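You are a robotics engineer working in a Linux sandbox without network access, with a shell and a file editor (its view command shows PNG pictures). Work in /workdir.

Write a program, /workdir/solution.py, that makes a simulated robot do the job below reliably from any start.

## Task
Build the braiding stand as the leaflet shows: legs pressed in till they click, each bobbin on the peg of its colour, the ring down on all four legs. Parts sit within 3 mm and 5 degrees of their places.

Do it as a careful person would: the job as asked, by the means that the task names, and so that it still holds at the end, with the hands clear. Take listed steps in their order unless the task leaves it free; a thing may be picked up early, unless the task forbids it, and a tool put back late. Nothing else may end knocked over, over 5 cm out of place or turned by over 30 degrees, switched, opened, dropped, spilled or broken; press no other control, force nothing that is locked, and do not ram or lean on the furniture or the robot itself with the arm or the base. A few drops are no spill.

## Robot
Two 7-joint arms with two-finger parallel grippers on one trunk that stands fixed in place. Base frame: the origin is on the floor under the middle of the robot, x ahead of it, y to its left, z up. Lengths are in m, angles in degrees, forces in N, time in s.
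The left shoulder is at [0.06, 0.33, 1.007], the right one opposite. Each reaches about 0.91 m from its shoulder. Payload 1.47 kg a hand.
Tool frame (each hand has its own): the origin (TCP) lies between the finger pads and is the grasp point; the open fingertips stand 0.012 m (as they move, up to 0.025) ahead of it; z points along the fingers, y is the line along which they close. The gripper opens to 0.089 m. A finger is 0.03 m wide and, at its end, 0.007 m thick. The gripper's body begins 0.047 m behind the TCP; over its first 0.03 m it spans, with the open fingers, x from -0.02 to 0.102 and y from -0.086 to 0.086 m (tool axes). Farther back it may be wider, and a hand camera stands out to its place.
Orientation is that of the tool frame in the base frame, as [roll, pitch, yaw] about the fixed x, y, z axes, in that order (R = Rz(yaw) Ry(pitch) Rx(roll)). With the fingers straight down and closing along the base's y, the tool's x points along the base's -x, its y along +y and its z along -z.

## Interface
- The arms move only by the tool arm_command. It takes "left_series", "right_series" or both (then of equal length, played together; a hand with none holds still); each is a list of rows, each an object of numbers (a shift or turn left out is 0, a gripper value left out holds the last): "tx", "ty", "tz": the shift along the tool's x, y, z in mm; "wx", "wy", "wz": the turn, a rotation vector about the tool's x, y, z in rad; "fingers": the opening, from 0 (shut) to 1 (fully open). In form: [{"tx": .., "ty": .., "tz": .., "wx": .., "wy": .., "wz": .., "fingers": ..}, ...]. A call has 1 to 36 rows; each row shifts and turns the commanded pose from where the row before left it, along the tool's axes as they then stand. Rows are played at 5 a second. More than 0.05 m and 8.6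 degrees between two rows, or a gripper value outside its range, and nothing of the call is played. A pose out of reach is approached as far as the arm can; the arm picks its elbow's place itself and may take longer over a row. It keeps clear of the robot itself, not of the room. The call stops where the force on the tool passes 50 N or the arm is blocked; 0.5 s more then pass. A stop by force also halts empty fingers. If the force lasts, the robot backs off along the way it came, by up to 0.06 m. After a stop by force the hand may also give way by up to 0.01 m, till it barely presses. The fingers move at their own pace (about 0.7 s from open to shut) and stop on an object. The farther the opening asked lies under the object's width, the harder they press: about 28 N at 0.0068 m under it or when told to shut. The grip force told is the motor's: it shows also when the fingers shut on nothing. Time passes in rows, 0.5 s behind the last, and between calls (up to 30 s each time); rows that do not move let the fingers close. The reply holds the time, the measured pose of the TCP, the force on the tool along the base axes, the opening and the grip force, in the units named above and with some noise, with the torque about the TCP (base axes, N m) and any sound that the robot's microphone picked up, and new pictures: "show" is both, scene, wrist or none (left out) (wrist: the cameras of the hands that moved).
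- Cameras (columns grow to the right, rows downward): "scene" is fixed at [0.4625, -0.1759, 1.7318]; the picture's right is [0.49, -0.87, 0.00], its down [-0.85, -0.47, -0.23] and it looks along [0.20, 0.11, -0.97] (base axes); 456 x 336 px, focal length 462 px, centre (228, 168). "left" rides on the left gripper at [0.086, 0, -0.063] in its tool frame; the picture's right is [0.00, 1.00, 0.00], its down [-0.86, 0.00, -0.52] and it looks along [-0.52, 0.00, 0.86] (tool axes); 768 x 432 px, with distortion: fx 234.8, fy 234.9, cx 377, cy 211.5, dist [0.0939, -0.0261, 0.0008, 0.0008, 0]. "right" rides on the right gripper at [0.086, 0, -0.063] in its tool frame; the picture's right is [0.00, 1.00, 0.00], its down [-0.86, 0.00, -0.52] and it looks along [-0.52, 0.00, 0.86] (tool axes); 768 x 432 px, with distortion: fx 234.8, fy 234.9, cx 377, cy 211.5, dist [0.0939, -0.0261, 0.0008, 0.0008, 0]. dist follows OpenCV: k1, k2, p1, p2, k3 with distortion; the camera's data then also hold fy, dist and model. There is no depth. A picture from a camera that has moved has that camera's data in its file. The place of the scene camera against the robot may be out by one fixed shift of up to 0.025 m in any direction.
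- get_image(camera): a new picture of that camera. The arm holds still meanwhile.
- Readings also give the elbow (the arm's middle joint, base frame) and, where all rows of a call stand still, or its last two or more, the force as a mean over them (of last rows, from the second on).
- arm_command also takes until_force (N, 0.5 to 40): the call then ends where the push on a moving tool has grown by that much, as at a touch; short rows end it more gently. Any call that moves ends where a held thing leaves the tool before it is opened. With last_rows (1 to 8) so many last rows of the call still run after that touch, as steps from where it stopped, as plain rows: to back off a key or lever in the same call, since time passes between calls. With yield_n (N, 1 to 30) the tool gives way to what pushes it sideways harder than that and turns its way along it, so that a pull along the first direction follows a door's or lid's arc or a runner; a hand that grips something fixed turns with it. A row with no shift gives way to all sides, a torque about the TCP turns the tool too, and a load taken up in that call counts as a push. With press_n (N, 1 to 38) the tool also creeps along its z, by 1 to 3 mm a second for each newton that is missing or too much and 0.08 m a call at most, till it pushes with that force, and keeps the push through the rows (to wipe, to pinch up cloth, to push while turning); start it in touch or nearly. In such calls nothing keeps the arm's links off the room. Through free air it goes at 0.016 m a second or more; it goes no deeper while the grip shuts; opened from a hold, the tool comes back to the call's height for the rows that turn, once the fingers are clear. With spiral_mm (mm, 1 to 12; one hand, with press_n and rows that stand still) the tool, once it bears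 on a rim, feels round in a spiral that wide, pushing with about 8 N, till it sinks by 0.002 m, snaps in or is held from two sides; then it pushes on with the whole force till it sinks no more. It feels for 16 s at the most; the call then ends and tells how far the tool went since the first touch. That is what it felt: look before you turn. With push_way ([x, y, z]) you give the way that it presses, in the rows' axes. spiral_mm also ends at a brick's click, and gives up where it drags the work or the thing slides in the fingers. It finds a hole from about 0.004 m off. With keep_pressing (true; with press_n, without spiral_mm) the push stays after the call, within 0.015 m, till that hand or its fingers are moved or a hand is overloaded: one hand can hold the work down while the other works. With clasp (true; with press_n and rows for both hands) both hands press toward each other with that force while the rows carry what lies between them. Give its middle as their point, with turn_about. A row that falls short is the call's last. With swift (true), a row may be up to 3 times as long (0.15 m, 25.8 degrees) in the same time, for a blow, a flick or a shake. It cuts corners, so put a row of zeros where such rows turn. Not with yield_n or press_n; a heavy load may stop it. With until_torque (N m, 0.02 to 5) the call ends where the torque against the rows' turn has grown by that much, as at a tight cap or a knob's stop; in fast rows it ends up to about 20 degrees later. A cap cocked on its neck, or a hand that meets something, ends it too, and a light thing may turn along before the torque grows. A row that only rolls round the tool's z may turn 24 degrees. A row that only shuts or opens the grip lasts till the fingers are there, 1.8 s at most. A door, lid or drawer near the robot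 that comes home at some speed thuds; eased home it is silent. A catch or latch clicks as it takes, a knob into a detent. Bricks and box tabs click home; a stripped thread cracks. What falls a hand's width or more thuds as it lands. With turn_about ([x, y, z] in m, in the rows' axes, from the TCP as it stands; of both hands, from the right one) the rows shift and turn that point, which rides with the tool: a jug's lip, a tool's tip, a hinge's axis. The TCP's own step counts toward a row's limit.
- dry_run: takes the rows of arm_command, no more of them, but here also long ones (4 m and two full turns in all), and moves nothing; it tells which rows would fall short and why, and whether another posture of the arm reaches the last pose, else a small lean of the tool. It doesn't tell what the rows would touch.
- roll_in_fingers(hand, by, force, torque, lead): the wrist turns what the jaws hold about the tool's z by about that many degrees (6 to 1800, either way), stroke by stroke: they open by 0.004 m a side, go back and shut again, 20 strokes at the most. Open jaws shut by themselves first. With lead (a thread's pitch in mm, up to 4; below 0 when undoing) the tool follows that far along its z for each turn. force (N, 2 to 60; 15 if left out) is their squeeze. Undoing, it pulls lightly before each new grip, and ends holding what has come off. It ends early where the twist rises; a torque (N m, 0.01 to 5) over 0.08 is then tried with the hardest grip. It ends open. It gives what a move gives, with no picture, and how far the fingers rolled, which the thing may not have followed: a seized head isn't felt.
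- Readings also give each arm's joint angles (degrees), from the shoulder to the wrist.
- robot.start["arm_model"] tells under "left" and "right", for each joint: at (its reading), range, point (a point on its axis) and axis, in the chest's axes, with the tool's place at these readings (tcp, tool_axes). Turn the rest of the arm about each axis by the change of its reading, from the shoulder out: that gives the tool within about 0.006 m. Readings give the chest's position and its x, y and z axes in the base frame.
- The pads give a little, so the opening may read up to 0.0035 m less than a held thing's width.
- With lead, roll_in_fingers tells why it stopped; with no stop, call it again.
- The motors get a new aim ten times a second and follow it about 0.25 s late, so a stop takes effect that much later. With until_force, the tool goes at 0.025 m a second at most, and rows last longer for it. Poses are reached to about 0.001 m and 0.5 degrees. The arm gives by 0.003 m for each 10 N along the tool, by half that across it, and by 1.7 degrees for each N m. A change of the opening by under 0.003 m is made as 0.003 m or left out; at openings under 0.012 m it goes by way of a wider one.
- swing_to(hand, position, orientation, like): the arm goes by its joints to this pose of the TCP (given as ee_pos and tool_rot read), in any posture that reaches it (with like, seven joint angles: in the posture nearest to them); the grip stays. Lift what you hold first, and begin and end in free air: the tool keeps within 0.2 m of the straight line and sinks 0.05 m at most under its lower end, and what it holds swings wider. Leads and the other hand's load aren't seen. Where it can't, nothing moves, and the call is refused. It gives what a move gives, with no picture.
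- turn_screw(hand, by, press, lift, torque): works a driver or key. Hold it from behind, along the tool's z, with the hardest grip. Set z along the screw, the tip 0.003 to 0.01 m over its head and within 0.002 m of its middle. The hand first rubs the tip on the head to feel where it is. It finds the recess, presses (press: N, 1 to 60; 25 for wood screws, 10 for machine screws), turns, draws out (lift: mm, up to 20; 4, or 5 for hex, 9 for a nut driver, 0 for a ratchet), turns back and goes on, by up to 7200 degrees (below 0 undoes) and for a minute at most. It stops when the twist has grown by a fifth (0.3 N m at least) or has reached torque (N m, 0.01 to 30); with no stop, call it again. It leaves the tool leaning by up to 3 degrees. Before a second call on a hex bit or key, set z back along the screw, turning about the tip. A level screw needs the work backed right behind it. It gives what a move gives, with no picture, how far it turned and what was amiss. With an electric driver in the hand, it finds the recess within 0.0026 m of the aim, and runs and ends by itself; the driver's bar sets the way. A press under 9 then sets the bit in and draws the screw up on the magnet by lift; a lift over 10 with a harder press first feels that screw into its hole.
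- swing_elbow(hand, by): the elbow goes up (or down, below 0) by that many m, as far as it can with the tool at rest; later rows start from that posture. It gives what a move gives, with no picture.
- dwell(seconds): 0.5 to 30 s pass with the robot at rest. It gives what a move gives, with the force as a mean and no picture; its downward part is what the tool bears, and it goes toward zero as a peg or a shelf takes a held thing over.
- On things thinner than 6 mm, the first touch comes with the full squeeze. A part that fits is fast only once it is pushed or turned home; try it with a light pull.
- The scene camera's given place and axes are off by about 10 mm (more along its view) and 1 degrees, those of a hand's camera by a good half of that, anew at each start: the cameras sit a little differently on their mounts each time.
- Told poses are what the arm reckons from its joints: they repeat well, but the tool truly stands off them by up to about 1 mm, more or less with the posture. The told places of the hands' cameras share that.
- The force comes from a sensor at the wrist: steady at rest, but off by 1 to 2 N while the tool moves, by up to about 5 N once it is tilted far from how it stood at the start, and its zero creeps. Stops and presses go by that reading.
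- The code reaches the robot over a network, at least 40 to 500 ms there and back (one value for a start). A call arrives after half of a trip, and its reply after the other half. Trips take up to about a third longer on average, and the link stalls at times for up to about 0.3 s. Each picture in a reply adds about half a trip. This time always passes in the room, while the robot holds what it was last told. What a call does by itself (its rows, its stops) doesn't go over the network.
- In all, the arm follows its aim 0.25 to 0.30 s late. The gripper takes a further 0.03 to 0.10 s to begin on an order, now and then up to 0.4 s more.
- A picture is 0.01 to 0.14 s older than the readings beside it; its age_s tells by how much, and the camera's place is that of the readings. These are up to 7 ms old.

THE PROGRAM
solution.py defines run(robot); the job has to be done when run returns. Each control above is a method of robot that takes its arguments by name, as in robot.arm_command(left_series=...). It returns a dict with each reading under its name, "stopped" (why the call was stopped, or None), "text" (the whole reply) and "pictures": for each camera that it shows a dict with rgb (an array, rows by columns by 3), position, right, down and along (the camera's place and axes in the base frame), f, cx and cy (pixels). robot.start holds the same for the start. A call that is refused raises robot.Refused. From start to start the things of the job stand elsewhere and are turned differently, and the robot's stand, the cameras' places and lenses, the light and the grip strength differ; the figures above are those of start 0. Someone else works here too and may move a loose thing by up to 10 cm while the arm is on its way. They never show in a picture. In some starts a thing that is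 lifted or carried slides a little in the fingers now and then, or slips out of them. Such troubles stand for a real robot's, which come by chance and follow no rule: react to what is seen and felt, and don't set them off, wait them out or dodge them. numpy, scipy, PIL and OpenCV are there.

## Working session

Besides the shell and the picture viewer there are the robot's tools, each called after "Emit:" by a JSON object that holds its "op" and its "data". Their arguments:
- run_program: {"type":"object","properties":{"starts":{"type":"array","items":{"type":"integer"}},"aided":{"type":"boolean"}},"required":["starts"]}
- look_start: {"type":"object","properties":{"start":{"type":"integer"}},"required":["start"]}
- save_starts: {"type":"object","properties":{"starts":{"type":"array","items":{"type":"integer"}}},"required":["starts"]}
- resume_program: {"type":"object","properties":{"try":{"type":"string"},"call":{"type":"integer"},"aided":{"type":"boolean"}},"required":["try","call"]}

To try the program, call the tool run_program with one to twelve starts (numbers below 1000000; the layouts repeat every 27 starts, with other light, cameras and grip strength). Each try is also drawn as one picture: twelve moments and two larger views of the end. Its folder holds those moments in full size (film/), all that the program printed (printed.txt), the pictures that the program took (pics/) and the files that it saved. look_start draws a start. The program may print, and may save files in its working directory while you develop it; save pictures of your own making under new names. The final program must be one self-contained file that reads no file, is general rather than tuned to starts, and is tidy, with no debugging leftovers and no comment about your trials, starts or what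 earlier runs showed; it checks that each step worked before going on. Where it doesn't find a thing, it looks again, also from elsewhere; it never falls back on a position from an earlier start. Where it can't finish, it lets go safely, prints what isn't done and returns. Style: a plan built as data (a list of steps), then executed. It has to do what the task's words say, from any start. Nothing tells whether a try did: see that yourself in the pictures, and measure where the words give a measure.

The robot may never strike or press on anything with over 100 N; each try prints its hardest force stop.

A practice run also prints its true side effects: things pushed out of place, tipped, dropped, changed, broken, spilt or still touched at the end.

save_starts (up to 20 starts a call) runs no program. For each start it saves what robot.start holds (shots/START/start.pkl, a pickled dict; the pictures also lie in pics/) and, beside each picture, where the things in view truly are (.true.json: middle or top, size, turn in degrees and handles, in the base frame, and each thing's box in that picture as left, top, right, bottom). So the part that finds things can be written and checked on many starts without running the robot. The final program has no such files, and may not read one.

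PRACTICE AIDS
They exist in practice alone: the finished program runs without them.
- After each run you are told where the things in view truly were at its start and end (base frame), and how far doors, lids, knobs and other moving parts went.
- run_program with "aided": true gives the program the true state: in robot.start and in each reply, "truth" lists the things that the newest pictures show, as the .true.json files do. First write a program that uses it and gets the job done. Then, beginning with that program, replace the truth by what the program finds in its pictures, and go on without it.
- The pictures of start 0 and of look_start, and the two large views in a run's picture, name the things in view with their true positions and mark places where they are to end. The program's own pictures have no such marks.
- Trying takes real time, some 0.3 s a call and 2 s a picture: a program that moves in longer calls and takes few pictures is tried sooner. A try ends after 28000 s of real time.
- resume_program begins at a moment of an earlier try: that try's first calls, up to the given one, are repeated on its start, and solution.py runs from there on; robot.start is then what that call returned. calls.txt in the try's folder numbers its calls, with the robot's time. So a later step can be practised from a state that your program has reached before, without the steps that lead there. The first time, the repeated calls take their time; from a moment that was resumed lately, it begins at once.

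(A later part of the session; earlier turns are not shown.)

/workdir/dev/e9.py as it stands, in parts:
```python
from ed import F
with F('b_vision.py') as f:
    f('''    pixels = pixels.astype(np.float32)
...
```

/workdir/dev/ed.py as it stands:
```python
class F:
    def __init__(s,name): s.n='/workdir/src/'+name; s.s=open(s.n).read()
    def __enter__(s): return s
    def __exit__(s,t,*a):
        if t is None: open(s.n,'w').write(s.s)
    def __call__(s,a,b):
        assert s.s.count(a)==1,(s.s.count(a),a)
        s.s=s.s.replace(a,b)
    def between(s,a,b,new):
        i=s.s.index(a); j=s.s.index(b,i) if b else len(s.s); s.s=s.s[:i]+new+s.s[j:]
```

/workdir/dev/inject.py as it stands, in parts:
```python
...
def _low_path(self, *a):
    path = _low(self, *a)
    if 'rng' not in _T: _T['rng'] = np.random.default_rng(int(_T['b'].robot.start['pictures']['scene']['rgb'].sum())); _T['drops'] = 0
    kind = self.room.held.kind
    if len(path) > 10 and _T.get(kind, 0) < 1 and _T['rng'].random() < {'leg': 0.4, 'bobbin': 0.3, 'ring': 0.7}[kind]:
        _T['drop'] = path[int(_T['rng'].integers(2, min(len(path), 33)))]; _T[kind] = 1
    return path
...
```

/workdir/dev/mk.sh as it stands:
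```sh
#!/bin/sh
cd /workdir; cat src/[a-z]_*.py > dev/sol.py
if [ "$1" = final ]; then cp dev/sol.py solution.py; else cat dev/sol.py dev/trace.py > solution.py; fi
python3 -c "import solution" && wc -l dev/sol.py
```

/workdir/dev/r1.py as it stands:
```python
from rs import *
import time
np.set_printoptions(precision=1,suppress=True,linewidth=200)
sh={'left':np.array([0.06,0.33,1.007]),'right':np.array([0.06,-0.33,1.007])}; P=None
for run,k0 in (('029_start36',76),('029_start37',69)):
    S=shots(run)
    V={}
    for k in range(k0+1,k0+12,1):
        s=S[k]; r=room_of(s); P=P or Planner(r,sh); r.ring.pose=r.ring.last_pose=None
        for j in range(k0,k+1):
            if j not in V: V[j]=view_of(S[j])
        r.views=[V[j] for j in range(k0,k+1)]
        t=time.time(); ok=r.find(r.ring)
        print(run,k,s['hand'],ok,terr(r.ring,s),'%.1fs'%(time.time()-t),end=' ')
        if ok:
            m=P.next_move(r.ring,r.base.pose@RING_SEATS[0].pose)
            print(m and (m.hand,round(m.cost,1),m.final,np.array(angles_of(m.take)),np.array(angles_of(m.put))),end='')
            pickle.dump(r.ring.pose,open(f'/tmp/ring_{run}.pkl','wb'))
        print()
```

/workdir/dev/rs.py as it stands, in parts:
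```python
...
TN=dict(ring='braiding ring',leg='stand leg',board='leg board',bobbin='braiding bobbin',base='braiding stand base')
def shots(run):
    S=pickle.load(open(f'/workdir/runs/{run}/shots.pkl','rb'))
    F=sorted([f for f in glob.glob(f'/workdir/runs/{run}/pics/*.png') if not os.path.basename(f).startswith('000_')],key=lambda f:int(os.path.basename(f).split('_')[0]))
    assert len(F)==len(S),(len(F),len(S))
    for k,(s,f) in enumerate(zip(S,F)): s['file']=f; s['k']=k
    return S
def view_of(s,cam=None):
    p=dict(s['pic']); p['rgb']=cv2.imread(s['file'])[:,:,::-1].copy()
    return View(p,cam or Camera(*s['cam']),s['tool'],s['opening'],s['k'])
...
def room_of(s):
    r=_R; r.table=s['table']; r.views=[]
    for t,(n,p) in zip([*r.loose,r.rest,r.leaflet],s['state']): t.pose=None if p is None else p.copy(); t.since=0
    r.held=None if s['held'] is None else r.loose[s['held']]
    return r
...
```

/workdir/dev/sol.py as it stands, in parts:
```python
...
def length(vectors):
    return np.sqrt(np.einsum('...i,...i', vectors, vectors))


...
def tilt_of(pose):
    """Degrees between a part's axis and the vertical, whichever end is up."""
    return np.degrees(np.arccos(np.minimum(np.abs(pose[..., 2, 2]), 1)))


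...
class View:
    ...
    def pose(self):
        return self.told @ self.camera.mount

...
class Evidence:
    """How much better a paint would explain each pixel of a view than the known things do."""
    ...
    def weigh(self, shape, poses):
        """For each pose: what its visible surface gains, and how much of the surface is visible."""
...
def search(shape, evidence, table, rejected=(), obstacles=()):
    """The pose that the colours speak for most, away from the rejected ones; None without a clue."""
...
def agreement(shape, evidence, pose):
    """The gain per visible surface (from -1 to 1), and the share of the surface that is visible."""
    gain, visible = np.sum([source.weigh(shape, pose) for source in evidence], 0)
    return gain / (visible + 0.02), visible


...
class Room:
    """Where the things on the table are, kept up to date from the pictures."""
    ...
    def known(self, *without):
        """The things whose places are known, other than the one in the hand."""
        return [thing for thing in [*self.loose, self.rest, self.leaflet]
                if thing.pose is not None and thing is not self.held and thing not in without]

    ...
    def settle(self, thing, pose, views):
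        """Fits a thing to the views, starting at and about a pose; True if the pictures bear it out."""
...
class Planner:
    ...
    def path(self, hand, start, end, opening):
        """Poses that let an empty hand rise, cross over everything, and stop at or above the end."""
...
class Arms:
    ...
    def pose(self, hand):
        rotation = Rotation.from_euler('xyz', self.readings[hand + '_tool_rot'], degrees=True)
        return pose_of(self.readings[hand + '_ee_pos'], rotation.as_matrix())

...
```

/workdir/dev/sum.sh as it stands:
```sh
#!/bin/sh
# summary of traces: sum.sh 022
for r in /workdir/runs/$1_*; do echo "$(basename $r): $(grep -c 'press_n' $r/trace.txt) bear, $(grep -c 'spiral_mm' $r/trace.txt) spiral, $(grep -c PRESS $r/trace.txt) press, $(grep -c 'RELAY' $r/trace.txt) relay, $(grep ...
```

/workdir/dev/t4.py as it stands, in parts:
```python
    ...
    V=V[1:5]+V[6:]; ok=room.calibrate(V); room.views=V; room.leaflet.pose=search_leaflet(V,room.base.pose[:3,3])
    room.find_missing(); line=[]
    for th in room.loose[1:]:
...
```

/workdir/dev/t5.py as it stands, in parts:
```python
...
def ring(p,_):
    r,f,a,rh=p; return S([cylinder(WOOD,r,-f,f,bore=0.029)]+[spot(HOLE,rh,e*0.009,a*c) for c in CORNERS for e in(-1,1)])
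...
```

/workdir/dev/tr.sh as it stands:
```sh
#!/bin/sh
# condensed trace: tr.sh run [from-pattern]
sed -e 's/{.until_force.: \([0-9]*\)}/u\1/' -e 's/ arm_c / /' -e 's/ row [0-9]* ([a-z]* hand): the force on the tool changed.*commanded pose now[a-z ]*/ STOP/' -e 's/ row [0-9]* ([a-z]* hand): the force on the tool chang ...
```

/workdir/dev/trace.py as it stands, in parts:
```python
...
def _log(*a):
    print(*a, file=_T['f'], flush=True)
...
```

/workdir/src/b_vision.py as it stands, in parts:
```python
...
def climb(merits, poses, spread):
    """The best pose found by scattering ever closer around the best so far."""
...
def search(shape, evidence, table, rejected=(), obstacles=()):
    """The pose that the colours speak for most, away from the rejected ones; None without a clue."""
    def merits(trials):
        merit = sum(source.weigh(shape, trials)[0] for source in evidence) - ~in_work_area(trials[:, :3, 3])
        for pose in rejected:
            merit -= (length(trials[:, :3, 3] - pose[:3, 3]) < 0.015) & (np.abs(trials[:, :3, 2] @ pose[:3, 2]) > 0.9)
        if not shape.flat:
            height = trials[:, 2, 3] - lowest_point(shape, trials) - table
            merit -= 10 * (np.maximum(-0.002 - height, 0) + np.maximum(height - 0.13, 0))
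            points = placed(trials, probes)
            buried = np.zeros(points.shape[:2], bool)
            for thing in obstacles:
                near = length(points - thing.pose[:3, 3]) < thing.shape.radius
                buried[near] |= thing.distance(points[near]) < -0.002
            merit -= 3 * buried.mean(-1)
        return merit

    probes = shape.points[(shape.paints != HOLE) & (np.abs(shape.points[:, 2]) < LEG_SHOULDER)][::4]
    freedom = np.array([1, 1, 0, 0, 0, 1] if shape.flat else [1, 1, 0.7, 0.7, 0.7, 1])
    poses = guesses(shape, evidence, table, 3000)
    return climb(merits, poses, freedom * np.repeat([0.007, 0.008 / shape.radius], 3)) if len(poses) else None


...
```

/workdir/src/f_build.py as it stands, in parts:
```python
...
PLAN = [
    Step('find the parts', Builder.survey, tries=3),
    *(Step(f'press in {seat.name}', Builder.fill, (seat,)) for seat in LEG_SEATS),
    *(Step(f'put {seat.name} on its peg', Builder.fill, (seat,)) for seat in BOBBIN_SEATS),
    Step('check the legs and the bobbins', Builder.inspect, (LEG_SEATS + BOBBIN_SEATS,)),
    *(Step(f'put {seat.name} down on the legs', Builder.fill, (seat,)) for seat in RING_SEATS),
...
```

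```bash
cd /workdir/dev; python3 - <<'E'
from ed import F
with F('b_vision.py') as f:
    f('''    freedom = np.array([1, 1, 0, 0, 0, 1] if shape.flat else [1, 1, 0.7, 0.7, 0.7, 1])
''','''    spread = [0.007, 0.007, 0, 0, 0, 0.008 / shape.radius] if shape.flat else [0.007, 0.007, 0.005, 0.2, 0.2, 0.25]
''')
    f("climb(merits, poses, freedom * np.repeat([0.007, 0.008 / shape.radius], 3))","climb(merits, poses, np.array(spread))")
E
./mk.sh; sed -i 's/room.find_missing()/room.find_all(room.missing())/' t4.py; python3 t4.py 2>&1 | cut -c1-230; python3 r1.py
```

```text
1913 dev/sol.py
1 True t 15.8 ri 0,0,-1/1 le -1,-1,0/0 le -1,-1,0/0 le -1,-1,0/0 le -1,0,0/0 le -1,-1,-1/0 gr 0,-2,1/3 bl -1,-1,-1/0 ye 0,-1,0/0 re -1,-1,-1/0 | 
5 True t 15.0 ri 1,-1,1/0 le 1,-1,-1/0 le 1,-1,1/0 le 1,0,1/0 le 1,-1,1/0 le 1,-2,1/0 gr 1,-1,1/0 bl 1,-1,1/0 ye 1,-1,0/0 re 1,-1,1/0 | 
6 True t 14.5 ri -1,-2,0/0 le 0,-1,0/0 le 0,-1,1/0 le 0,-1,0/0 le 0,-1,0/0 le 0,-1,0/0 gr 0,-1,0/0 bl 0,-1,0/0 ye 1,-1,0/0 re 0,-1,0/0 | 
12 True t 14.2 ri 1,-1,0/0 le -1,0,0/0 le 0,0,0/0 le 0,0,0/0 le 0,1,0/0 le 0,0,0/0 gr 0,1,0/0 bl -1,0,0/0 ye 0,0,0/0 re -1,1,0/0 | 
13 True t 14.0 ri 0,-1,1/0 le 0,0,0/0 le 0,0,1/0 le 0,0,1/0 le 0,0,1/0 le 0,0,1/0 gr -1,0,1/0 bl 0,0,1/0 ye 0,0,1/0 re 0,0,1/0 | 
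17 True t 15.4 ri 0,0,0/0 le 0,0,0/0 le 0,0,0/0 le 0,0,0/0 le 0,0,0/0 le 0,0,0/0 gr 0,0,1/1 bl 0,0,0/0 ye 0,0,0/0 re 0,0,0/0 | 
18 True t 14.6 ri 1,0,1/1 le 0,1,0/0 le 0,0,1/0 le 0,1,1/0 le 0,1,1/0 le 0,1,0/0 gr 0,1,0/0 bl 0,0,0/0 ye 0,0,0/0 re 0,1,0/0 | 
19 True t 14.4 ri 0,0,1/0 le 0,0,0/0 le 0,0,0/0 le 0,0,0/0 le 0,0,0/0 le 0,0,0/0 gr 0,0,0/0 bl 0,0,0/0 ye 0,0,0/0 re 0,0,0/0 | 
21 True t 14.5 ri 0,0,0/0 le 0,0,0/0 le 0,0,0/0 le 0,0,0/0 le 0,0,0/0 le 0,0,0/0 gr -1,1,0/0 bl 0,0,0/0 ye 0,0,0/0 re 0,0,0/0 | 
22 True t 14.1 ri 1,1,0/0 le -1,1,0/0 le -1,1,0/0 le -1,1,0/0 le -1,1,0/0 le -1,1,0/0 gr 0,1,0/0 bl -1,1,0/0 ye 0,0,0/0 re -1,1,0/0 | 
23 True t 14.3 ri 1,0,0/0 le 1,1,0/0 le 1,1,0/0 le 1,1,0/0 le 1,1,0/0 le 1,1,0/0 gr 1,1,-1/0 bl 1,1,0/0 ye 1,1,0/0 re 1,1,0/0 | 
24 True t 14.3 ri -1,0,0/0 le 0,0,0/0 le 0,0,0/0 le 0,0,0/0 le 0,0,0/0 le 0,0,0/0 gr 0,0,-1/0 bl 0,0,0/0 ye 0,0,-1/0 re -1,0,-1/0 | 
029_start36 77 right False n/a 2.7s 
029_start36 78 right True [ 0.1 -1.4  0.6] t56.9/57 0.8s ('right', np.float64(12.9), True, array([-37.4, -33.4,  38.7]), array([44.1, 10. ,  0. ]))
029_start36 79 right True [ 0.1 -1.5  0.4] t56.9/57 2.8s ('right', np.float64(12.8), True, array([-37.4, -33.3,  38.7]), array([44.1, 10. ,  0. ]))
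029_start36 80 left True [ 0.1 -1.2  0.1] t56.5/57 1.2s ('right', np.float64(12.6), True, array([-37.6, -33.1,  38.4]), array([44.1, 10. ,  0. ]))
029_start36 81 left True [ 0.1 -1.2  0.1] t56.5/57 1.3s ('right', np.float64(12.6), True, array([-37.6, -33.1,  38.4]), array([44.1, 10. ,  0. ]))
029_start36 82 left True [ 0.1 -1.2  0.1] t56.6/57 1.6s ('right', np.float64(12.7), True, array([-37.5, -33.2,  38.5]), array([44.1, 10. ,  0. ]))
029_start36 83 left True [ 0.1 -1.2  0.1] t56.6/57 3.5s ('right', np.float64(12.7), True, array([-37.4, -33.2,  38.4]), array([44.1, 10. ,  0. ]))
029_start36 84 right True [ 0.2 -1.1 -0.1] t56.7/57 1.7s ('right', np.float64(12.7), True, array([-37.4, -33.3,  38.4]), array([44.1, 10. ,  0. ]))
029_start36 85 right True [ 0.1 -1.2 -0.6] t56.9/57 3.3s ('right', np.float64(12.9), True, array([-37.4, -33.6,  38.5]), array([44.1, 10. ,  0. ]))
029_start36 86 right True [ 0.1 -1.2 -0.7] t56.9/57 1.6s ('right', np.float64(13.0), True, array([-37.3, -33.5,  38.5]), array([44.1, 10. ,  0. ]))
029_start36 87 right True [ 0.  -1.2 -0.5] t56.8/57 1.6s ('right', np.float64(12.9), True, array([-37.4, -33.5,  38.5]), array([44.1, 10. ,  0. ]))
029_start37 70 right False n/a 2.7s 
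029_start37 71 right True [1.  0.7 1.9] t42.0/42 1.5s ('right', np.float64(3.6), True, array([75. , 50.8, 11.8]), array([73.1, 10. ,  0. ]))
029_start37 72 right True [0.8 0.6 1.8] t42.0/42 1.0s ('right', np.float64(3.6), True, array([75. , 50.8, 11.8]), array([73.1, 10. ,  0. ]))
029_start37 73 left False n/a 4.4s 
029_start37 74 left False n/a 4.9s 
029_start37 75 left False n/a 5.6s 
029_start37 76 left False n/a 6.8s 
029_start37 77 right False n/a 7.0s 
029_start37 78 right False n/a 7.3s 
029_start37 79 right False n/a 7.0s 
029_start37 80 right False n/a 6.6s 
```

```bash
cd /workdir/dev; python3 - <<'E'
from ed import F
with F('f_build.py') as f:
    f('''        except Mishap as mishap:
            print(f'{step.title}: {mishap}.')
''','''        except Exception as trouble:  # whatever it was, a step begins with a look at how things stand
            print(f'{step.title}: {trouble}.')
''')
E
cat >> trace.py <<'E'
def _guard(f):
    def g(*a):
        try: return f(*a)
        except Mishap: raise
        except Exception: _log(_tb.format_exc()); print('CRASH'); raise
    g.__name__ = f.__name__
    return g
for _s in PLAN: _s.action = _guard(_s.action)
E
sed -e "s/{'leg': 0.4, 'bobbin': 0.3, 'ring': 0.7}/{'leg': 0, 'bobbin': 0, 'ring': 1}/" inject.py > inject3.py; ./mk.sh; cat inject3.py >> ../solution.py
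```

```text
1913 dev/sol.py
```

Emit:
{"op": "run_program", "data": {"starts": [36,37,44,48,49,54], "aided": true}}

```text
start 36: the program ran to its end; ended at 633 s after 285 calls; force stops 0; side effects: none; picture: runs/030_start36/film.png
truly, at the start (base frame, m): braiding stand base middle [0.682, -0.077, 0.763], turned -91.0 degrees; braiding bobbin middle [0.689, 0.086, 0.771], turned 10.0 degrees; braiding bobbin middle [0.499, 0.172, 0.76], turned -116.0 degrees; braiding bobbin middle [0.747, 0.086, 0.771], turned 60.0 degrees; braiding bobbin middle [0.631, 0.086, 0.771], turned -40.0 degrees; braiding ring middle [0.645, -0.321, 0.776], turned -94.0 degrees; stand leg middle [0.573, 0.156, 0.813], turned -90.0 degrees; stand leg middle [0.631, 0.156, 0.813], turned -90.0 degrees; stand leg middle [0.689, 0.156, 0.813], turned -90.0 degrees; stand leg middle [0.747, 0.156, 0.813], turned -90.0 degrees; ring rest middle [0.645, -0.321, 0.753], turned -94.0 degrees; spool pack middle [0.572, 0.425, 0.759], turned -95.0 degrees; leg board middle [0.66, 0.12, 0.755], turned -90.0 degrees; spool pack middle [0.66, 0.425, 0.759], turned -84.0 degrees
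truly, at the end (base frame, m): braiding stand base middle [0.682, -0.077, 0.763], turned -91.0 degrees; braiding bobbin middle [0.609, -0.001, 0.784], turned 0.0 degrees; braiding bobbin middle [0.606, -0.149, 0.784], turned -123.0 degrees; braiding bobbin middle [0.754, -0.152, 0.784], turned 93.0 degrees; braiding bobbin middle [0.757, -0.004, 0.784], turned -75.0 degrees; braiding ring middle [0.682, -0.077, 0.858], turned -91.0 degrees; stand leg middle [0.721, -0.039, 0.807], turned -107.0 degrees; stand leg middle [0.643, -0.037, 0.807], turned -109.0 degrees; stand leg middle [0.72, -0.117, 0.807], turned -123.0 degrees; stand leg middle [0.642, -0.115, 0.807], turned -102.0 degrees; spool pack middle [0.572, 0.425, 0.759], turned -95.0 degrees; spool pack middle [0.572, 0.519, 0.759], turned -86.0 degrees; ring rest middle [0.645, -0.321, 0.753], turned -94.0 degrees; spool pack middle [0.66, 0.425, 0.759], turned -84.0 degrees; calculator middle [0.3, -0.58, 0.81], turned 174.0 degrees; mat middle [0.66, 0.472, 0.742], turned -90.0 degrees
put the ring down on the legs: the ring has slipped out of the fingers.
The stand is built.

start 37: the program ran to its end; ended at 551 s after 290 calls; force stops 0; side effects: none; picture: runs/030_start37/film.png
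truly, at the start (base frame, m): braiding stand base middle [0.672, -0.033, 0.763], turned -92.0 degrees; braiding bobbin middle [0.689, 0.136, 0.771], turned 10.0 degrees; braiding bobbin middle [0.812, 0.155, 0.76], turned 179.0 degrees; braiding bobbin middle [0.747, 0.136, 0.771], turned 60.0 degrees; braiding bobbin middle [0.631, 0.136, 0.771], turned -40.0 degrees; braiding ring middle [0.644, -0.273, 0.776], turned -76.0 degrees; stand leg middle [0.573, 0.206, 0.813], turned -90.0 degrees; stand leg middle [0.631, 0.206, 0.813], turned -90.0 degrees; stand leg middle [0.689, 0.206, 0.813], turned -90.0 degrees; stand leg middle [0.747, 0.206, 0.813], turned -90.0 degrees; ring rest middle [0.644, -0.273, 0.753], turned -76.0 degrees; leg board middle [0.66, 0.17, 0.755], turned -90.0 degrees; spool pack middle [0.572, 0.475, 0.759], turned -95.0 degrees
truly, at the end (base frame, m): braiding stand base middle [0.672, -0.033, 0.763], turned -92.0 degrees; braiding bobbin middle [0.601, 0.044, 0.784], turned 3.0 degrees; braiding bobbin middle [0.595, -0.104, 0.784], turned -155.0 degrees; braiding bobbin middle [0.744, -0.109, 0.784], turned 82.0 degrees; braiding bobbin middle [0.749, 0.038, 0.784], turned -88.0 degrees; braiding ring middle [0.672, -0.033, 0.858], turned -2.0 degrees; stand leg middle [0.709, -0.073, 0.807], turned -112.0 degrees; stand leg middle [0.712, 0.005, 0.807], turned -100.0 degrees; stand leg middle [0.631, -0.07, 0.807], turned -106.0 degrees; stand leg middle [0.634, 0.008, 0.807], turned -99.0 degrees; spool pack middle [0.572, 0.475, 0.759], turned -95.0 degrees; calculator middle [0.3, -0.53, 0.81], turned 174.0 degrees; ring rest middle [0.644, -0.273, 0.753], turned -76.0 degrees; spool pack middle [0.66, 0.475, 0.759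], turned -84.0 degrees; spool pack middle [0.572, 0.569, 0.759], turned -86.0 degrees; rubber stamp middle [0.33, -0.65, 0.839], turned -172.0 degrees
put the ring down on the legs: the ring has slipped out of the fingers.
The stand is built.

start 44: the program ran to its end; ended at 522 s after 284 calls; force stops 0; side effects: none; picture: runs/030_start44/film.png
truly, at the start (base frame, m): braiding stand base middle [0.655, -0.187, 0.763], turned -91.0 degrees; braiding bobbin middle [0.689, -0.014, 0.771], turned 10.0 degrees; braiding bobbin middle [0.73, 0.142, 0.76], turned 129.0 degrees; braiding bobbin middle [0.759, -0.065, 0.765], turned 175.0 degrees; braiding bobbin middle [0.631, -0.014, 0.771], turned -40.0 degrees; braiding ring middle [0.682, -0.421, 0.776], turned -107.0 degrees; stand leg middle [0.573, 0.056, 0.813], turned -90.0 degrees; stand leg middle [0.631, 0.056, 0.813], turned -90.0 degrees; stand leg middle [0.689, 0.056, 0.813], turned -90.0 degrees; stand leg middle [0.747, 0.056, 0.813], turned -90.0 degrees; spool pack middle [0.572, 0.325, 0.759], turned -95.0 degrees; leg board middle [0.66, 0.02, 0.755], turned -90.0 degrees; spool pack middle [0.66, 0.325, 0.759], turned -84.0 degrees; spool pack middle [0.572, 0.419, 0.759], turned -86.0 degrees; mat middle [0.66, 0.372, 0.742], turned -90.0 degrees
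truly, at the end (base frame, m): braiding stand base middle [0.655, -0.187, 0.763], turned -91.0 degrees; braiding bobbin middle [0.583, -0.111, 0.784], turned 6.0 degrees; braiding bobbin middle [0.58, -0.26, 0.784], turned 149.0 degrees; braiding bobbin middle [0.728, -0.262, 0.784], turned 110.0 degrees; braiding bobbin middle [0.732, -0.115, 0.784], turned -73.0 degrees; braiding ring middle [0.655, -0.187, 0.858], turned -1.0 degrees; stand leg middle [0.693, -0.227, 0.807], turned -106.0 degrees; stand leg middle [0.695, -0.149, 0.807], turned -102.0 degrees; stand leg middle [0.617, -0.147, 0.807], turned -107.0 degrees; stand leg middle [0.616, -0.225, 0.807], turned -141.0 degrees; spool pack middle [0.572, 0.325, 0.759], turned -95.0 degrees; spool pack middle [0.572, 0.419, 0.759], turned -86.0 degrees; spool pack middle [0.66, 0.325, 0.759], turned -84.0 degrees; spool pack middle [0.66, 0.419, 0.759], turned -92.0 degrees; mat middle [0.66, 0.372, 0.742], turned -90.0 degrees; ring rest middle [0.682, -0.421, 0.753], turned -107.0 degrees
put the ring down on the legs: the ring has slipped out of the fingers.
The stand is built.

start 48: the program ran to its end; ended at 727 s after 340 calls; force stops 0; side effects: none; picture: runs/030_start48/film.png
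truly, at the start (base frame, m): braiding stand base middle [0.65, -0.151, 0.763], turned -90.0 degrees; braiding bobbin middle [0.689, 0.036, 0.771], turned 10.0 degrees; braiding bobbin middle [0.542, 0.182, 0.76], turned 124.0 degrees; braiding bobbin middle [0.767, -0.027, 0.758], turned 177.0 degrees; braiding bobbin middle [0.631, 0.036, 0.771], turned -40.0 degrees; braiding ring middle [0.67, -0.362, 0.776], turned -89.0 degrees; stand leg middle [0.573, 0.106, 0.813], turned -90.0 degrees; stand leg middle [0.631, 0.106, 0.813], turned -90.0 degrees; stand leg middle [0.689, 0.106, 0.813], turned -90.0 degrees; stand leg middle [0.747, 0.106, 0.813], turned -90.0 degrees; spool pack middle [0.572, 0.375, 0.759], turned -95.0 degrees; leg board middle [0.66, 0.07, 0.755], turned -90.0 degrees; ring rest middle [0.67, -0.362, 0.753], turned -89.0 degrees; spool pack middle [0.66, 0.375, 0.759], turned -84.0 degrees; spool pack middle [0.572, 0.469, 0.759], turned -86.0 degrees; mat middle [0.66, 0.422, 0.742], turned -90.0 degrees
truly, at the end (base frame, m): 
put the ring down on the legs: the ring has slipped out of the fingers.
The stand is built.

start 49: the program ran to its end; ended at 739 s after 333 calls; force stops 0; side effects: none; picture: runs/030_start49/film.png
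truly, at the start (base frame, m): braiding stand base middle [0.664, -0.11, 0.763], turned -98.0 degrees; braiding bobbin middle [0.689, 0.086, 0.771], turned 10.0 degrees; braiding bobbin middle [0.553, 0.003, 0.758], turned 1.0 degrees; braiding bobbin middle [0.75, 0.053, 0.771], turned 88.0 degrees; braiding bobbin middle [0.631, 0.086, 0.771], turned -40.0 degrees; braiding ring middle [0.629, -0.358, 0.776], turned -68.0 degrees; stand leg middle [0.573, 0.156, 0.813], turned -90.0 degrees; stand leg middle [0.631, 0.156, 0.813], turned -90.0 degrees; stand leg middle [0.689, 0.156, 0.813], turned -90.0 degrees; stand leg middle [0.747, 0.156, 0.813], turned -90.0 degrees; leg board middle [0.66, 0.12, 0.755], turned -90.0 degrees; spool pack middle [0.572, 0.425, 0.759], turned -95.0 degrees; ring rest middle [0.629, -0.358, 0.753], turned -68.0 degrees; spool pack middle [0.66, 0.425, 0.759], turned -84.0 degrees
truly, at the end (base frame, m): braiding stand base middle [0.665, -0.11, 0.763], turned -98.0 degrees; braiding bobbin middle [0.602, -0.026, 0.784], turned -11.0 degrees; braiding bobbin middle [0.582, -0.173, 0.784], turned 132.0 degrees; braiding bobbin middle [0.729, -0.193, 0.784], turned 87.0 degrees; braiding bobbin middle [0.748, -0.046, 0.784], turned -73.0 degrees; braiding ring middle [0.665, -0.11, 0.858], turned -98.0 degrees; stand leg middle [0.709, -0.077, 0.807], turned -104.0 degrees; stand leg middle [0.621, -0.143, 0.807], turned -116.0 degrees; stand leg middle [0.631, -0.066, 0.807], turned -108.0 degrees; stand leg middle [0.698, -0.154, 0.807], turned -130.0 degrees; spool pack middle [0.572, 0.425, 0.759], turned -95.0 degrees; ring rest middle [0.629, -0.358, 0.753], turned -68.0 degrees; spool pack middle [0.572, 0.519,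 0.759], turned -86.0 degrees; spool pack middle [0.66, 0.425, 0.759], turned -84.0 degrees; calculator middle [0.3, -0.58, 0.81], turned 174.0 degrees; mat middle [0.66, 0.472, 0.742], turned -90.0 degrees
put the ring down on the legs: the ring has slipped out of the fingers.
The stand is built.

start 54: the program ran to its end; ended at 604 s after 302 calls; force stops 0; side effects: none; picture: runs/030_start54/film.png
truly, at the start (base frame, m): braiding stand base middle [0.662, -0.184, 0.763], turned -93.0 degrees; braiding bobbin middle [0.688, -0.013, 0.771], turned 14.0 degrees; braiding bobbin middle [0.669, 0.137, 0.76], turned 122.0 degrees; braiding bobbin middle [0.756, -0.03, 0.771], turned 115.0 degrees; braiding bobbin middle [0.63, -0.017, 0.771], turned -36.0 degrees; braiding ring middle [0.69, -0.414, 0.776], turned -77.0 degrees; stand leg middle [0.567, 0.049, 0.813], turned -86.0 degrees; stand leg middle [0.625, 0.053, 0.813], turned -86.0 degrees; stand leg middle [0.683, 0.057, 0.813], turned -86.0 degrees; stand leg middle [0.741, 0.061, 0.813], turned -86.0 degrees; spool pack middle [0.572, 0.325, 0.759], turned -95.0 degrees; leg board middle [0.656, 0.019, 0.755], turned -86.0 degrees; spool pack middle [0.66, 0.325, 0.759], turned -84.0 degrees; spool pack middle [0.572, 0.419, 0.759], turned -86.0 degrees; ring rest middle [0.69, -0.414, 0.753], turned -77.0 degrees; mat middle [0.66, 0.372, 0.742], turned -90.0 degrees
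truly, at the end (base frame, m): braiding stand base middle [0.663, -0.184, 0.763], turned -92.0 degrees; braiding bobbin middle [0.592, -0.107, 0.784], turned 12.0 degrees; braiding bobbin middle [0.586, -0.254, 0.784], turned 113.0 degrees; braiding bobbin middle [0.734, -0.26, 0.784], turned -161.0 degrees; braiding bobbin middle [0.74, -0.113, 0.784], turned -67.0 degrees; braiding ring middle [0.662, -0.184, 0.858], turned -92.0 degrees; stand leg middle [0.7, -0.224, 0.807], turned -112.0 degrees; stand leg middle [0.625, -0.143, 0.807], turned -95.0 degrees; stand leg middle [0.622, -0.221, 0.807], turned -92.0 degrees; stand leg middle [0.703, -0.146, 0.807], turned -95.0 degrees; spool pack middle [0.572, 0.325, 0.759], turned -95.0 degrees; spool pack middle [0.572, 0.419, 0.759], turned -86.0 degrees; spool pack middle [0.66, 0.325, 0.759], turned -84.0 degrees; spool pack middle [0.66, 0.419, 0.759], turned -92.0 degrees; mat middle [0.66, 0.372, 0.742], turned -90.0 degrees; ring rest middle [0.69, -0.415, 0.753], turned -77.0 degrees
put the blue bobbin on its peg: the blue bobbin has slipped out of the fingers.
put the ring down on the legs: the ring has slipped out of the fingers.
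The stand is built.
```

View /workdir/runs/030_start48/film.png

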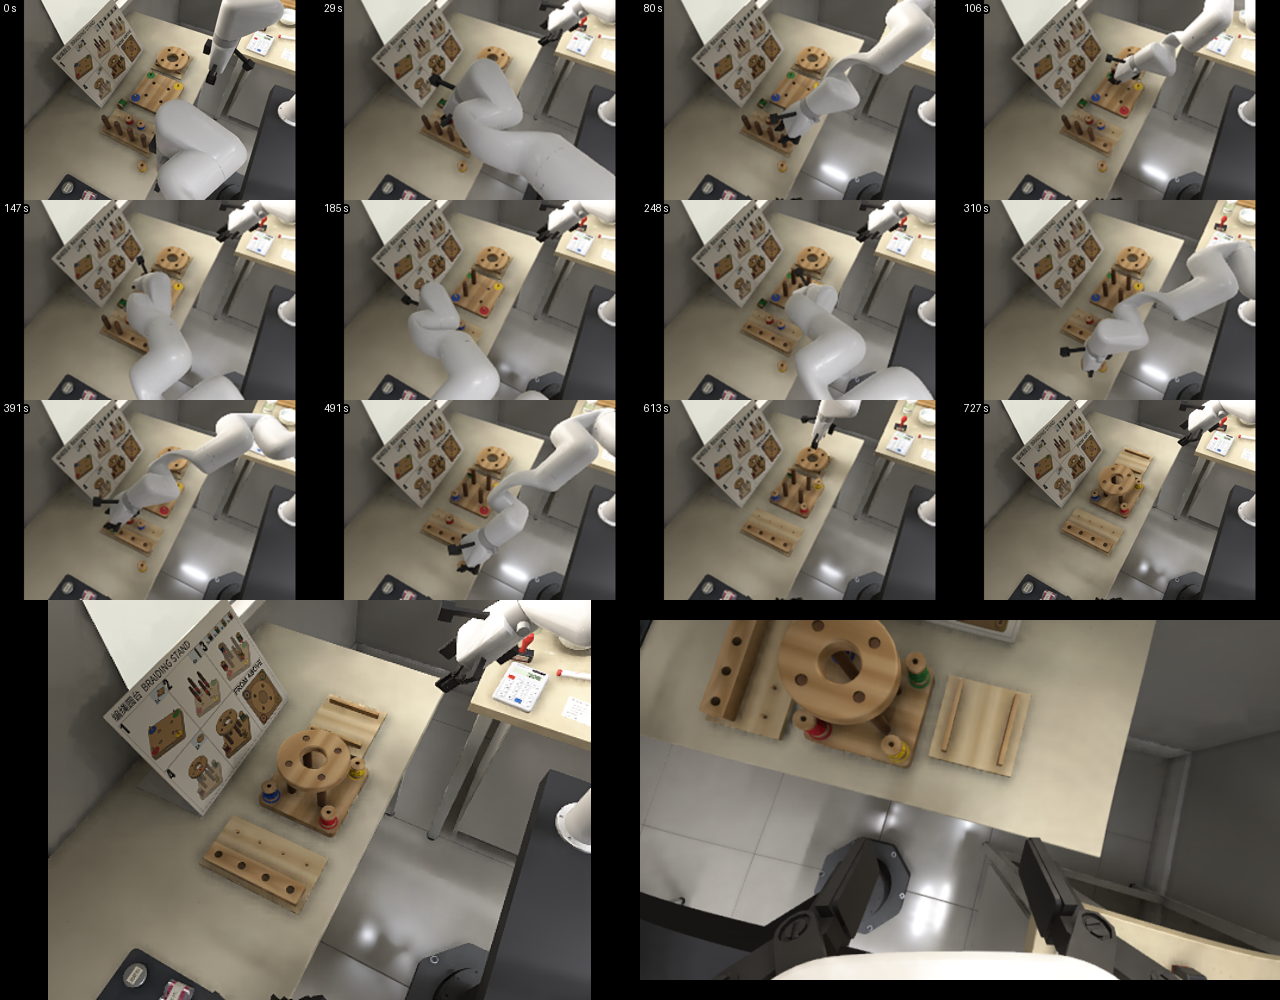

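```bash
cd /workdir; dev/sum.sh 030; dev/tr.sh 030_start48 | tail -12 | cut -c1-220; for s in 36 48 49; do dev/tr.sh 030_start$s | grep -A200 "INJECTED DROP" | grep -E "find|CHOOSE|MISHAP|held|PRESS|LOST" | head -16| cut -c1-170; echo; done
```

```text
030_start36: 1 bear, 0 spiral, 0 press, 0 relay, 0 lost, real 623.
030_start37: 3 bear, 0 spiral, 0 press, 0 relay, 0 lost, real 591.
030_start44: 2 bear, 0 spiral, 0 press, 0 relay, 0 lost, real 555.
030_start48: 4 bear, 0 spiral, 0 press, 4 relay, 0 lost, real 721.
030_start49: 4 bear, 0 spiral, 0 press, 2 relay, 0 lost, real 742.
030_start54: 6 bear, 0 spiral, 0 press, 0 relay, 0 lost, real 619.
330 709s r 4 [.6501 -.4414 1.0195|64.7 54.7 0.2] o88.9 F [0.2 0. -1.9]
331 712s swing r 0 [.4602 -.3596 1.0191|14.9 35.0 0.1] o88.9 F [0.5 -0.1 -0.3] J [-10 -36 1 153 26 33 -42] 
333 717s l 16 [.5122 -.0713 1.0184|5.0 51.5 0.1] o88.9 F [0.1 -0.4 0.7] J [-54 -53 91 116 22 28 43] 
 look 80 base [652.5 -150.7 739.5] t0; ?leg [691.4 -189.7 805.4] t0; ?leg [691.5 -111.9 805.3] t0; ?leg [613.6 -189.5 805.8] t0; ?leg [613.7 -111.7 805.7] t0; ?green bobbin [726.6 -225.1 784.5] t0; blue bobbin [726.9 -76
335 DRY left hand would fall short: row 5 (row 5: the arm can't take that pose from this posture; short by 0.005 m and 1.0 degrees; another posture of the arm reaches the last pose)
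336 722s swing l 0 [.6509 .1385 1.0195|-65.0 55.1 0.1] o88.9 F [-0.2 -0.4 0.4] J [-52 25 68 112 42 32 -89] 
338 723s l 2 [.6509 .1385 1.0198|-65.0 55.1 0.2] o88.9 F [-0.2 -0.4 0.3]
 look 81 base [650.8 -150.4 739.5] t0; ?leg [689.3 -189.7 805.5] t0; leg [690.1 -111.9 805.4] t0; ?leg [611.5 -188.9 805.9] t0; leg [612.3 -111.1 805.7] t0; ?green bobbin [724.2 -225.4 784.7] t0; blue bobbin [725.7 -77. 
 misfits [0. -1.1 0. ] [0. -1.2 0. ] [0. -0.7 0. ] [0. -0.8 0. ] [0. 1.1 0. ] [0. -0. 0.] [0. -0.5 0. ] [0. -0.6 0. ] [0. -0.8 0.2] clicked 4
== take the hands away
340 727s swing l 0 [.4604 .3599 1.0192|-14.9 34.8 -0.3] o88.9 F [-0.5 -0.2 0.8] J [-10 -36 1 153 26 33 -42] 
real 721.8493957519531 cpu 12.256660756
 MISHAP the ring has slipped out of the fingers
 find 0 ring LOST
 find 1 ring LOST
 find 2 ring err[0.4 -1.6 0.4] t14.0/14 y0.4
 CHOOSE ring right cost 1.6 final [.6583 -.2737 .7922|-7.2 12.3 12.2] [.6788 -.1307 .8655|-0.9 20.0 0.0] 0.054
 held 62 0.79 ring err[-0.5 -1.3 1. ] t14.2/14 y-0.1 chg [-0.2 -1.1 -1. 0.6 -0.1 -0.4]
 CHOOSE ring right cost 0.2 final [.6576 -.2744 .8432|-7.2 12.1 11.7] [.6791 -.1294 .8668|-0.3 19.9 -0.6] .0552
 held 63 0.78 ring err[-0.5 -1.1 1.4] t0.1/0 y0.1 chg [-1.2 -0.2 0.8 0. 0. -0. ]

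 MISHAP the ring has slipped out of the fingers
 find 0 ring LOST
 find 1 ring LOST
 find 2 ring LOST
 find 3 ring LOST
 find 4 ring err[0.5 -0.7 -0.2] t0.7/0 y-0.2
 CHOOSE ring right cost 2.4 final [.6609 -.2993 .7828|12.0 19.7 -0.7] [.6340 -.0992 .8653|14.5 20.0 -0.0] 0.054
 held 75 0.74 ring err[1.8 -0.2 -0.8] t0.2/1 y0.1 chg [4.2 0.3 0. 0.4 -0.6 1.3]
 CHOOSE ring right cost 0.2 final [.6602 -.3001 .8324|12.0 19.1 -0.4] [.6310 -.0992 .8651|13.3 19.3 -0.4] .0558
 held 76 0.74 ring err[2.3 -1.2 0.1] t0.3/1 y-0.6 chg [0. -0. -0. -0. 0. -0.]

 MISHAP the ring has slipped out of the fingers
 find 0 ring LOST
 find 1 ring LOST
 find 2 ring LOST
 find 3 ring LOST
 find 4 ring LOST
 find 5 ring LOST
 find 6 ring LOST
 find 7 ring LOST
 find 8 ring err[0.3 -0.9 0.2] t0.2/0 y0.2
 CHOOSE ring right cost 1.7 final [.6375 -.4097 .7843|18.2 9.9 -0.2] [.6573 -.1622 .8663|-7.6 10.0 -0.0] 0.054
 held 74 0.78 ring err[0.3 -0.7 0.3] t0.1/0 y0.1 chg [0.5 -0.9 0. -0. -0.1 -0.1]
 CHOOSE ring right cost 0.5 final [.6371 -.4085 .8342|18.2 9.9 0.0] [.6574 -.1612 .8663|-7.5 9.9 0.0] .0552
 held 75 0.79 ring err[1. -0.9 0.8] t0.3/0 y0.1 chg [-0.2 0.2 0. 0.1 0.1 0. ]
```

```bash
cd /workdir/dev; cat > r4.py <<'E'
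from rs import *
import time
np.set_printoptions(precision=3,suppress=True,linewidth=200)
for run in sys.argv[1:]:
    S=shots(run); k0=[s['k'] for s in S if s['held']==1][0]
    while S[k0]['held']==1: k0+=1
    k1=[s['k'] for s in S if s['held']==1 and s['k']>k0][0]
    r=room_of(S[k1-1]); p=r.ring.pose.copy(); print(run,p[:3,3],r.rest.pose[:3,3]); r.ring.pose=r.ring.last_pose=None
    VV=[view_of(S[j]) for j in range(k0,k1)]
    for n in range(2,min(len(VV),7)):
        V=VV[:n]; ev=[Evidence(v,r.known(r.ring)) for v in V]
        rej=[]; print(n,'true %.2f'%sum(e.weigh(r.ring.shape,p)[0] for e in ev),np.array(agreement(r.ring.shape,ev,p)),r.settle(r.ring,p,V)); r.ring.pose=None
        for i in range(3):
            q=search(r.ring.shape,ev,r.table,rej,r.known(r.ring)); rej.append(q)
            ok=r.settle(r.ring,q,V); r.ring.pose=None
            print('     found',q[:3,3],'t%.0f'%tilt_of(q),'%.2f'%sum(e.weigh(r.ring.shape,q)[0] for e in ev),ok)
            if ok: break
E
python3 r4.py 030_start49 030_start48
```

```text
030_start49 [ 0.622 -0.359  0.776] [ 0.63  -0.358  0.74 ]
2 true 0.08 [0.256 0.31 ] True
     found [ 0.544 -0.334  0.84 ] t55 0.08 False
     found [ 0.55  -0.358  0.799] t35 0.07 False
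     found [ 0.611 -0.327  0.786] t22 0.10 False
3 true 0.22 [0.329 0.653] True
     found [0.632 0.059 0.817] t52 0.09 False
     found [0.649 0.109 0.83 ] t50 0.06 False
     found [0.634 0.108 0.836] t57 0.06 False
4 true 0.32 [0.354 0.895] True
     found [0.648 0.135 0.805] t48 0.12 False
     found [0.647 0.071 0.795] t26 0.05 False
     found [0.651 0.118 0.823] t57 0.12 False
5 true 0.38 [0.326 1.145] True
     found [0.665 0.106 0.842] t73 0.08 False
     found [0.659 0.111 0.828] t64 0.07 False
     found [ 0.633 -0.355  0.817] t67 0.05 False
6 true 0.47 [0.325 1.424] True
     found [ 0.624 -0.357  0.778] t3 0.52 True
030_start48 [ 0.674 -0.351  0.776] [ 0.67  -0.363  0.739]
2 true 0.21 [0.379 0.531] True
     found [0.646 0.036 0.806] t30 0.04 False
     found [0.674 0.007 0.779] t4 0.13 False
     found [ 0.638 -0.156  0.775] t1 0.12 False
3 true 0.39 [0.439 0.876] True
     found [0.617 0.044 0.848] t57 0.09 False
     found [ 0.66  -0.313  0.767] t15 0.24 False
     found [0.613 0.057 0.836] t59 0.09 False
4 true 0.55 [0.444 1.211] True
     found [0.651 0.014 0.774] t10 0.20 False
     found [ 0.672 -0.351  0.795] t19 0.32 True
5 true 0.68 [0.436 1.545] True
     found [ 0.671 -0.206  0.772] t1 0.11 False
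     found [ 0.662 -0.313  0.773] t10 0.26 False
     found [ 0.675 -0.235  0.775] t2 0.19 False
```

```bash
cd /workdir/dev; cat > b0.py <<'E'
from rs import *
cases=[]
for d in sorted(glob.glob('/workdir/runs/0[23]*/shots.pkl')):
    run=d.split('/')[-2]
    try: S=shots(run)
    except Exception as e: print(run,e); continue
    if len(S[0]['state'])!=13: continue
    for i in range(1,11):
        if i==2: continue
        k=11
        while k<len(S):
            s=S[k]
            if s['state'][i][1] is None and S[k-1]['state'][i][1] is not None and s['state'][0][1] is not None and (i>6 or i==1 or S[k-1]['held']==i):
                k1=k
                while k1<len(S) and S[k1]['state'][i][1] is None: k1+=1
                name=TN[Room().loose[i].kind] if False else {1:'braiding ring'}.get(i,'stand leg' if i<7 else 'braiding bobbin')
                pose=S[k1]['state'][i][1] if k1<len(S) else None
                if pose is None and i==1 and os.path.exists(f'/tmp/ring_{run}.pkl'): pose=pickle.load(open(f'/tmp/ring_{run}.pkl','rb'))
                if pose is not None:
                    tr=[x for s2 in S[k:k1+1] for x in s2['truth'] or [] if x['name']==name]
                    if tr and min(length(x['centre']-pose[:3,3]) for x in tr)<0.005:
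                        cases.append(dict(run=run,i=i,k=k,k1=k1,pose=pose,last=S[k-1]['state'][i][1]))
                        print(run,S[k]['state'][i][0],k,k1,pose[:3,3].round(3),'t%.0f'%tilt_of(pose),'from',(S[k-1]['state'][i][1][:3,3]).round(3))
                k=k1
            k+=1
pickle.dump(cases,open('cases.pkl','wb')); print(len(cases))
E
python3 b0.py
```

```text
021_start13 green bobbin 31 34 [0.768 0.063 0.76 ] t90 from [0.755 0.087 0.766]
023_start15 green bobbin 36 39 [0.763 0.083 0.764] t17 from [0.764 0.081 0.765]
023_start15 yellow bobbin 65 66 [ 0.617 -0.16   0.779] t90 from [ 0.583 -0.123  0.8  ]
023_start21 green bobbin 36 38 [ 0.766 -0.029  0.758] t90 from [ 0.765 -0.027  0.758]
024_start11 blue bobbin 44 46 [0.632 0.083 0.771] t0 from [0.632 0.086 0.771]
024_start11 red bobbin 60 62 [0.69  0.083 0.771] t0 from [0.689 0.084 0.771]
025_start14 leg 13 15 [0.532 0.026 0.752] t90 from [0.566 0.157 0.864]
025_start18 leg 13 15 [ 0.609 -0.045  0.751] t90 from [0.575 0.105 0.863]
025_start18 leg 23 25 [ 0.631 -0.023  0.751] t90 from [0.691 0.106 0.864]
025_start19 leg 13 15 [0.681 0.061 0.75 ] t90 from [0.622 0.205 0.862]
025_start19 leg 23 25 [0.893 0.099 0.75 ] t90 from [0.739 0.205 0.863]
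025_start20 leg 13 15 [ 0.785 -0.061  0.776] t90 from [0.571 0.155 0.864]
025_start20 leg 31 33 [0.746 0.013 0.773] t76 from [0.629 0.153 0.864]
025_start24 blue bobbin 43 45 [ 0.645 -0.083  0.757] t90 from [ 0.631 -0.016  0.82 ]
025_start24 blue bobbin 52 56 [ 0.795 -0.102  0.757] t90 from [0.658 0.157 0.807]
025_start24 yellow bobbin 73 74 [0.586 0.147 0.76 ] t0 from [0.582 0.117 0.765]
025_start24 red bobbin 82 84 [ 0.689 -0.016  0.771] t0 from [ 0.689 -0.015  0.77 ]
025_start25 leg 18 20 [0.65  0.169 0.809] t0 from [0.63  0.207 0.862]
025_start26 leg 48 56 [0.718 0.052 0.767] t83 from [0.746 0.156 0.863]
025_start26 leg 61 63 [0.639 0.038 0.771] t78 from [0.718 0.052 0.818]
026_start47 blue bobbin 39 41 [0.602 0.022 0.758] t90 from [0.63  0.084 0.821]
026_start51 yellow bobbin 42 43 [0.578 0.154 0.76 ] t0 from [0.584 0.147 0.766]
027_start28 green bobbin 18 22 [0.583 0.204 0.761] t0 from [0.582 0.21  0.764]
027_start31 red bobbin 50 52 [0.604 0.084 0.76 ] t0 from [0.687 0.138 0.821]
027_start32 red bobbin 48 50 [0.68  0.135 0.771] t0 from [0.679 0.136 0.772]
027_start33 red bobbin 54 56 [0.691 0.033 0.771] t0 from [0.69  0.034 0.771]
029_start35 ring 74 76 [ 0.712 -0.238  0.775] t1 from [ 0.672 -0.366  0.825]
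029_start35 leg 23 25 [ 0.632 -0.054  0.776] t90 from [0.741 0.152 0.862]
029_start35 yellow bobbin 55 57 [ 0.608 -0.132  0.784] t0 from [0.56  0.136 0.809]
029_start36 ring 76 208 [ 0.656 -0.168  0.811] t57 from [ 0.644 -0.323  0.827]
029_start36 leg 18 20 [0.573 0.034 0.751] t90 from [0.573 0.154 0.863]
029_start36 blue bobbin 48 50 [0.65  0.07  0.769] t90 from [0.631 0.084 0.821]
029_start37 ring 69 213 [ 0.662 -0.138  0.813] t42 from [ 0.646 -0.273  0.827]
029_start37 leg 13 15 [ 0.738 -0.036  0.775] t90 from [0.572 0.205 0.863]
029_start37 blue bobbin 44 46 [0.729 0.086 0.766] t35 from [0.63  0.135 0.821]
029_start38 ring 80 82 [ 0.654 -0.237  0.776] t2 from [ 0.641 -0.314  0.826]
029_start38 yellow bobbin 31 42 [ 0.507 -0.004  0.76 ] t0 from [ 0.508 -0.003  0.76 ]
029_start42 leg 13 15 [0.567 0.191 0.81 ] t0 from [0.571 0.205 0.862]
029_start42 blue bobbin 17 20 [0.629 0.128 0.77 ] t0 from [0.632 0.136 0.77 ]
029_start43 leg 19 21 [ 0.813 -0.122  0.751] t90 from [ 0.707 -0.117  0.859]
029_start43 green bobbin 45 47 [ 0.742 -0.02   0.76 ] t0 from [ 0.741 -0.018  0.76 ]
029_start43 green bobbin 50 52 [ 0.795 -0.083  0.758] t90 from [ 0.742 -0.021  0.809]
029_start43 green bobbin 56 58 [ 0.794 -0.084  0.758] t90 from [ 0.794 -0.084  0.809]
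030_start36 ring 58 60 [ 0.664 -0.221  0.795] t14 from [ 0.645 -0.324  0.827]
030_start37 ring 59 62 [ 0.646 -0.124  0.813] t56 from [ 0.646 -0.273  0.826]
030_start44 ring 56 58 [ 0.684 -0.279  0.812] t58 from [ 0.68  -0.423  0.825]
030_start48 ring 69 73 [ 0.674 -0.351  0.776] t1 from [ 0.673 -0.365  0.826]
030_start49 ring 64 72 [ 0.622 -0.359  0.776] t0 from [ 0.63  -0.358  0.826]
030_start54 ring 62 64 [ 0.667 -0.281  0.812] t54 from [ 0.688 -0.417  0.825]
030_start54 blue bobbin 37 39 [ 0.629 -0.019  0.771] t0 from [ 0.629 -0.018  0.771]
50
```

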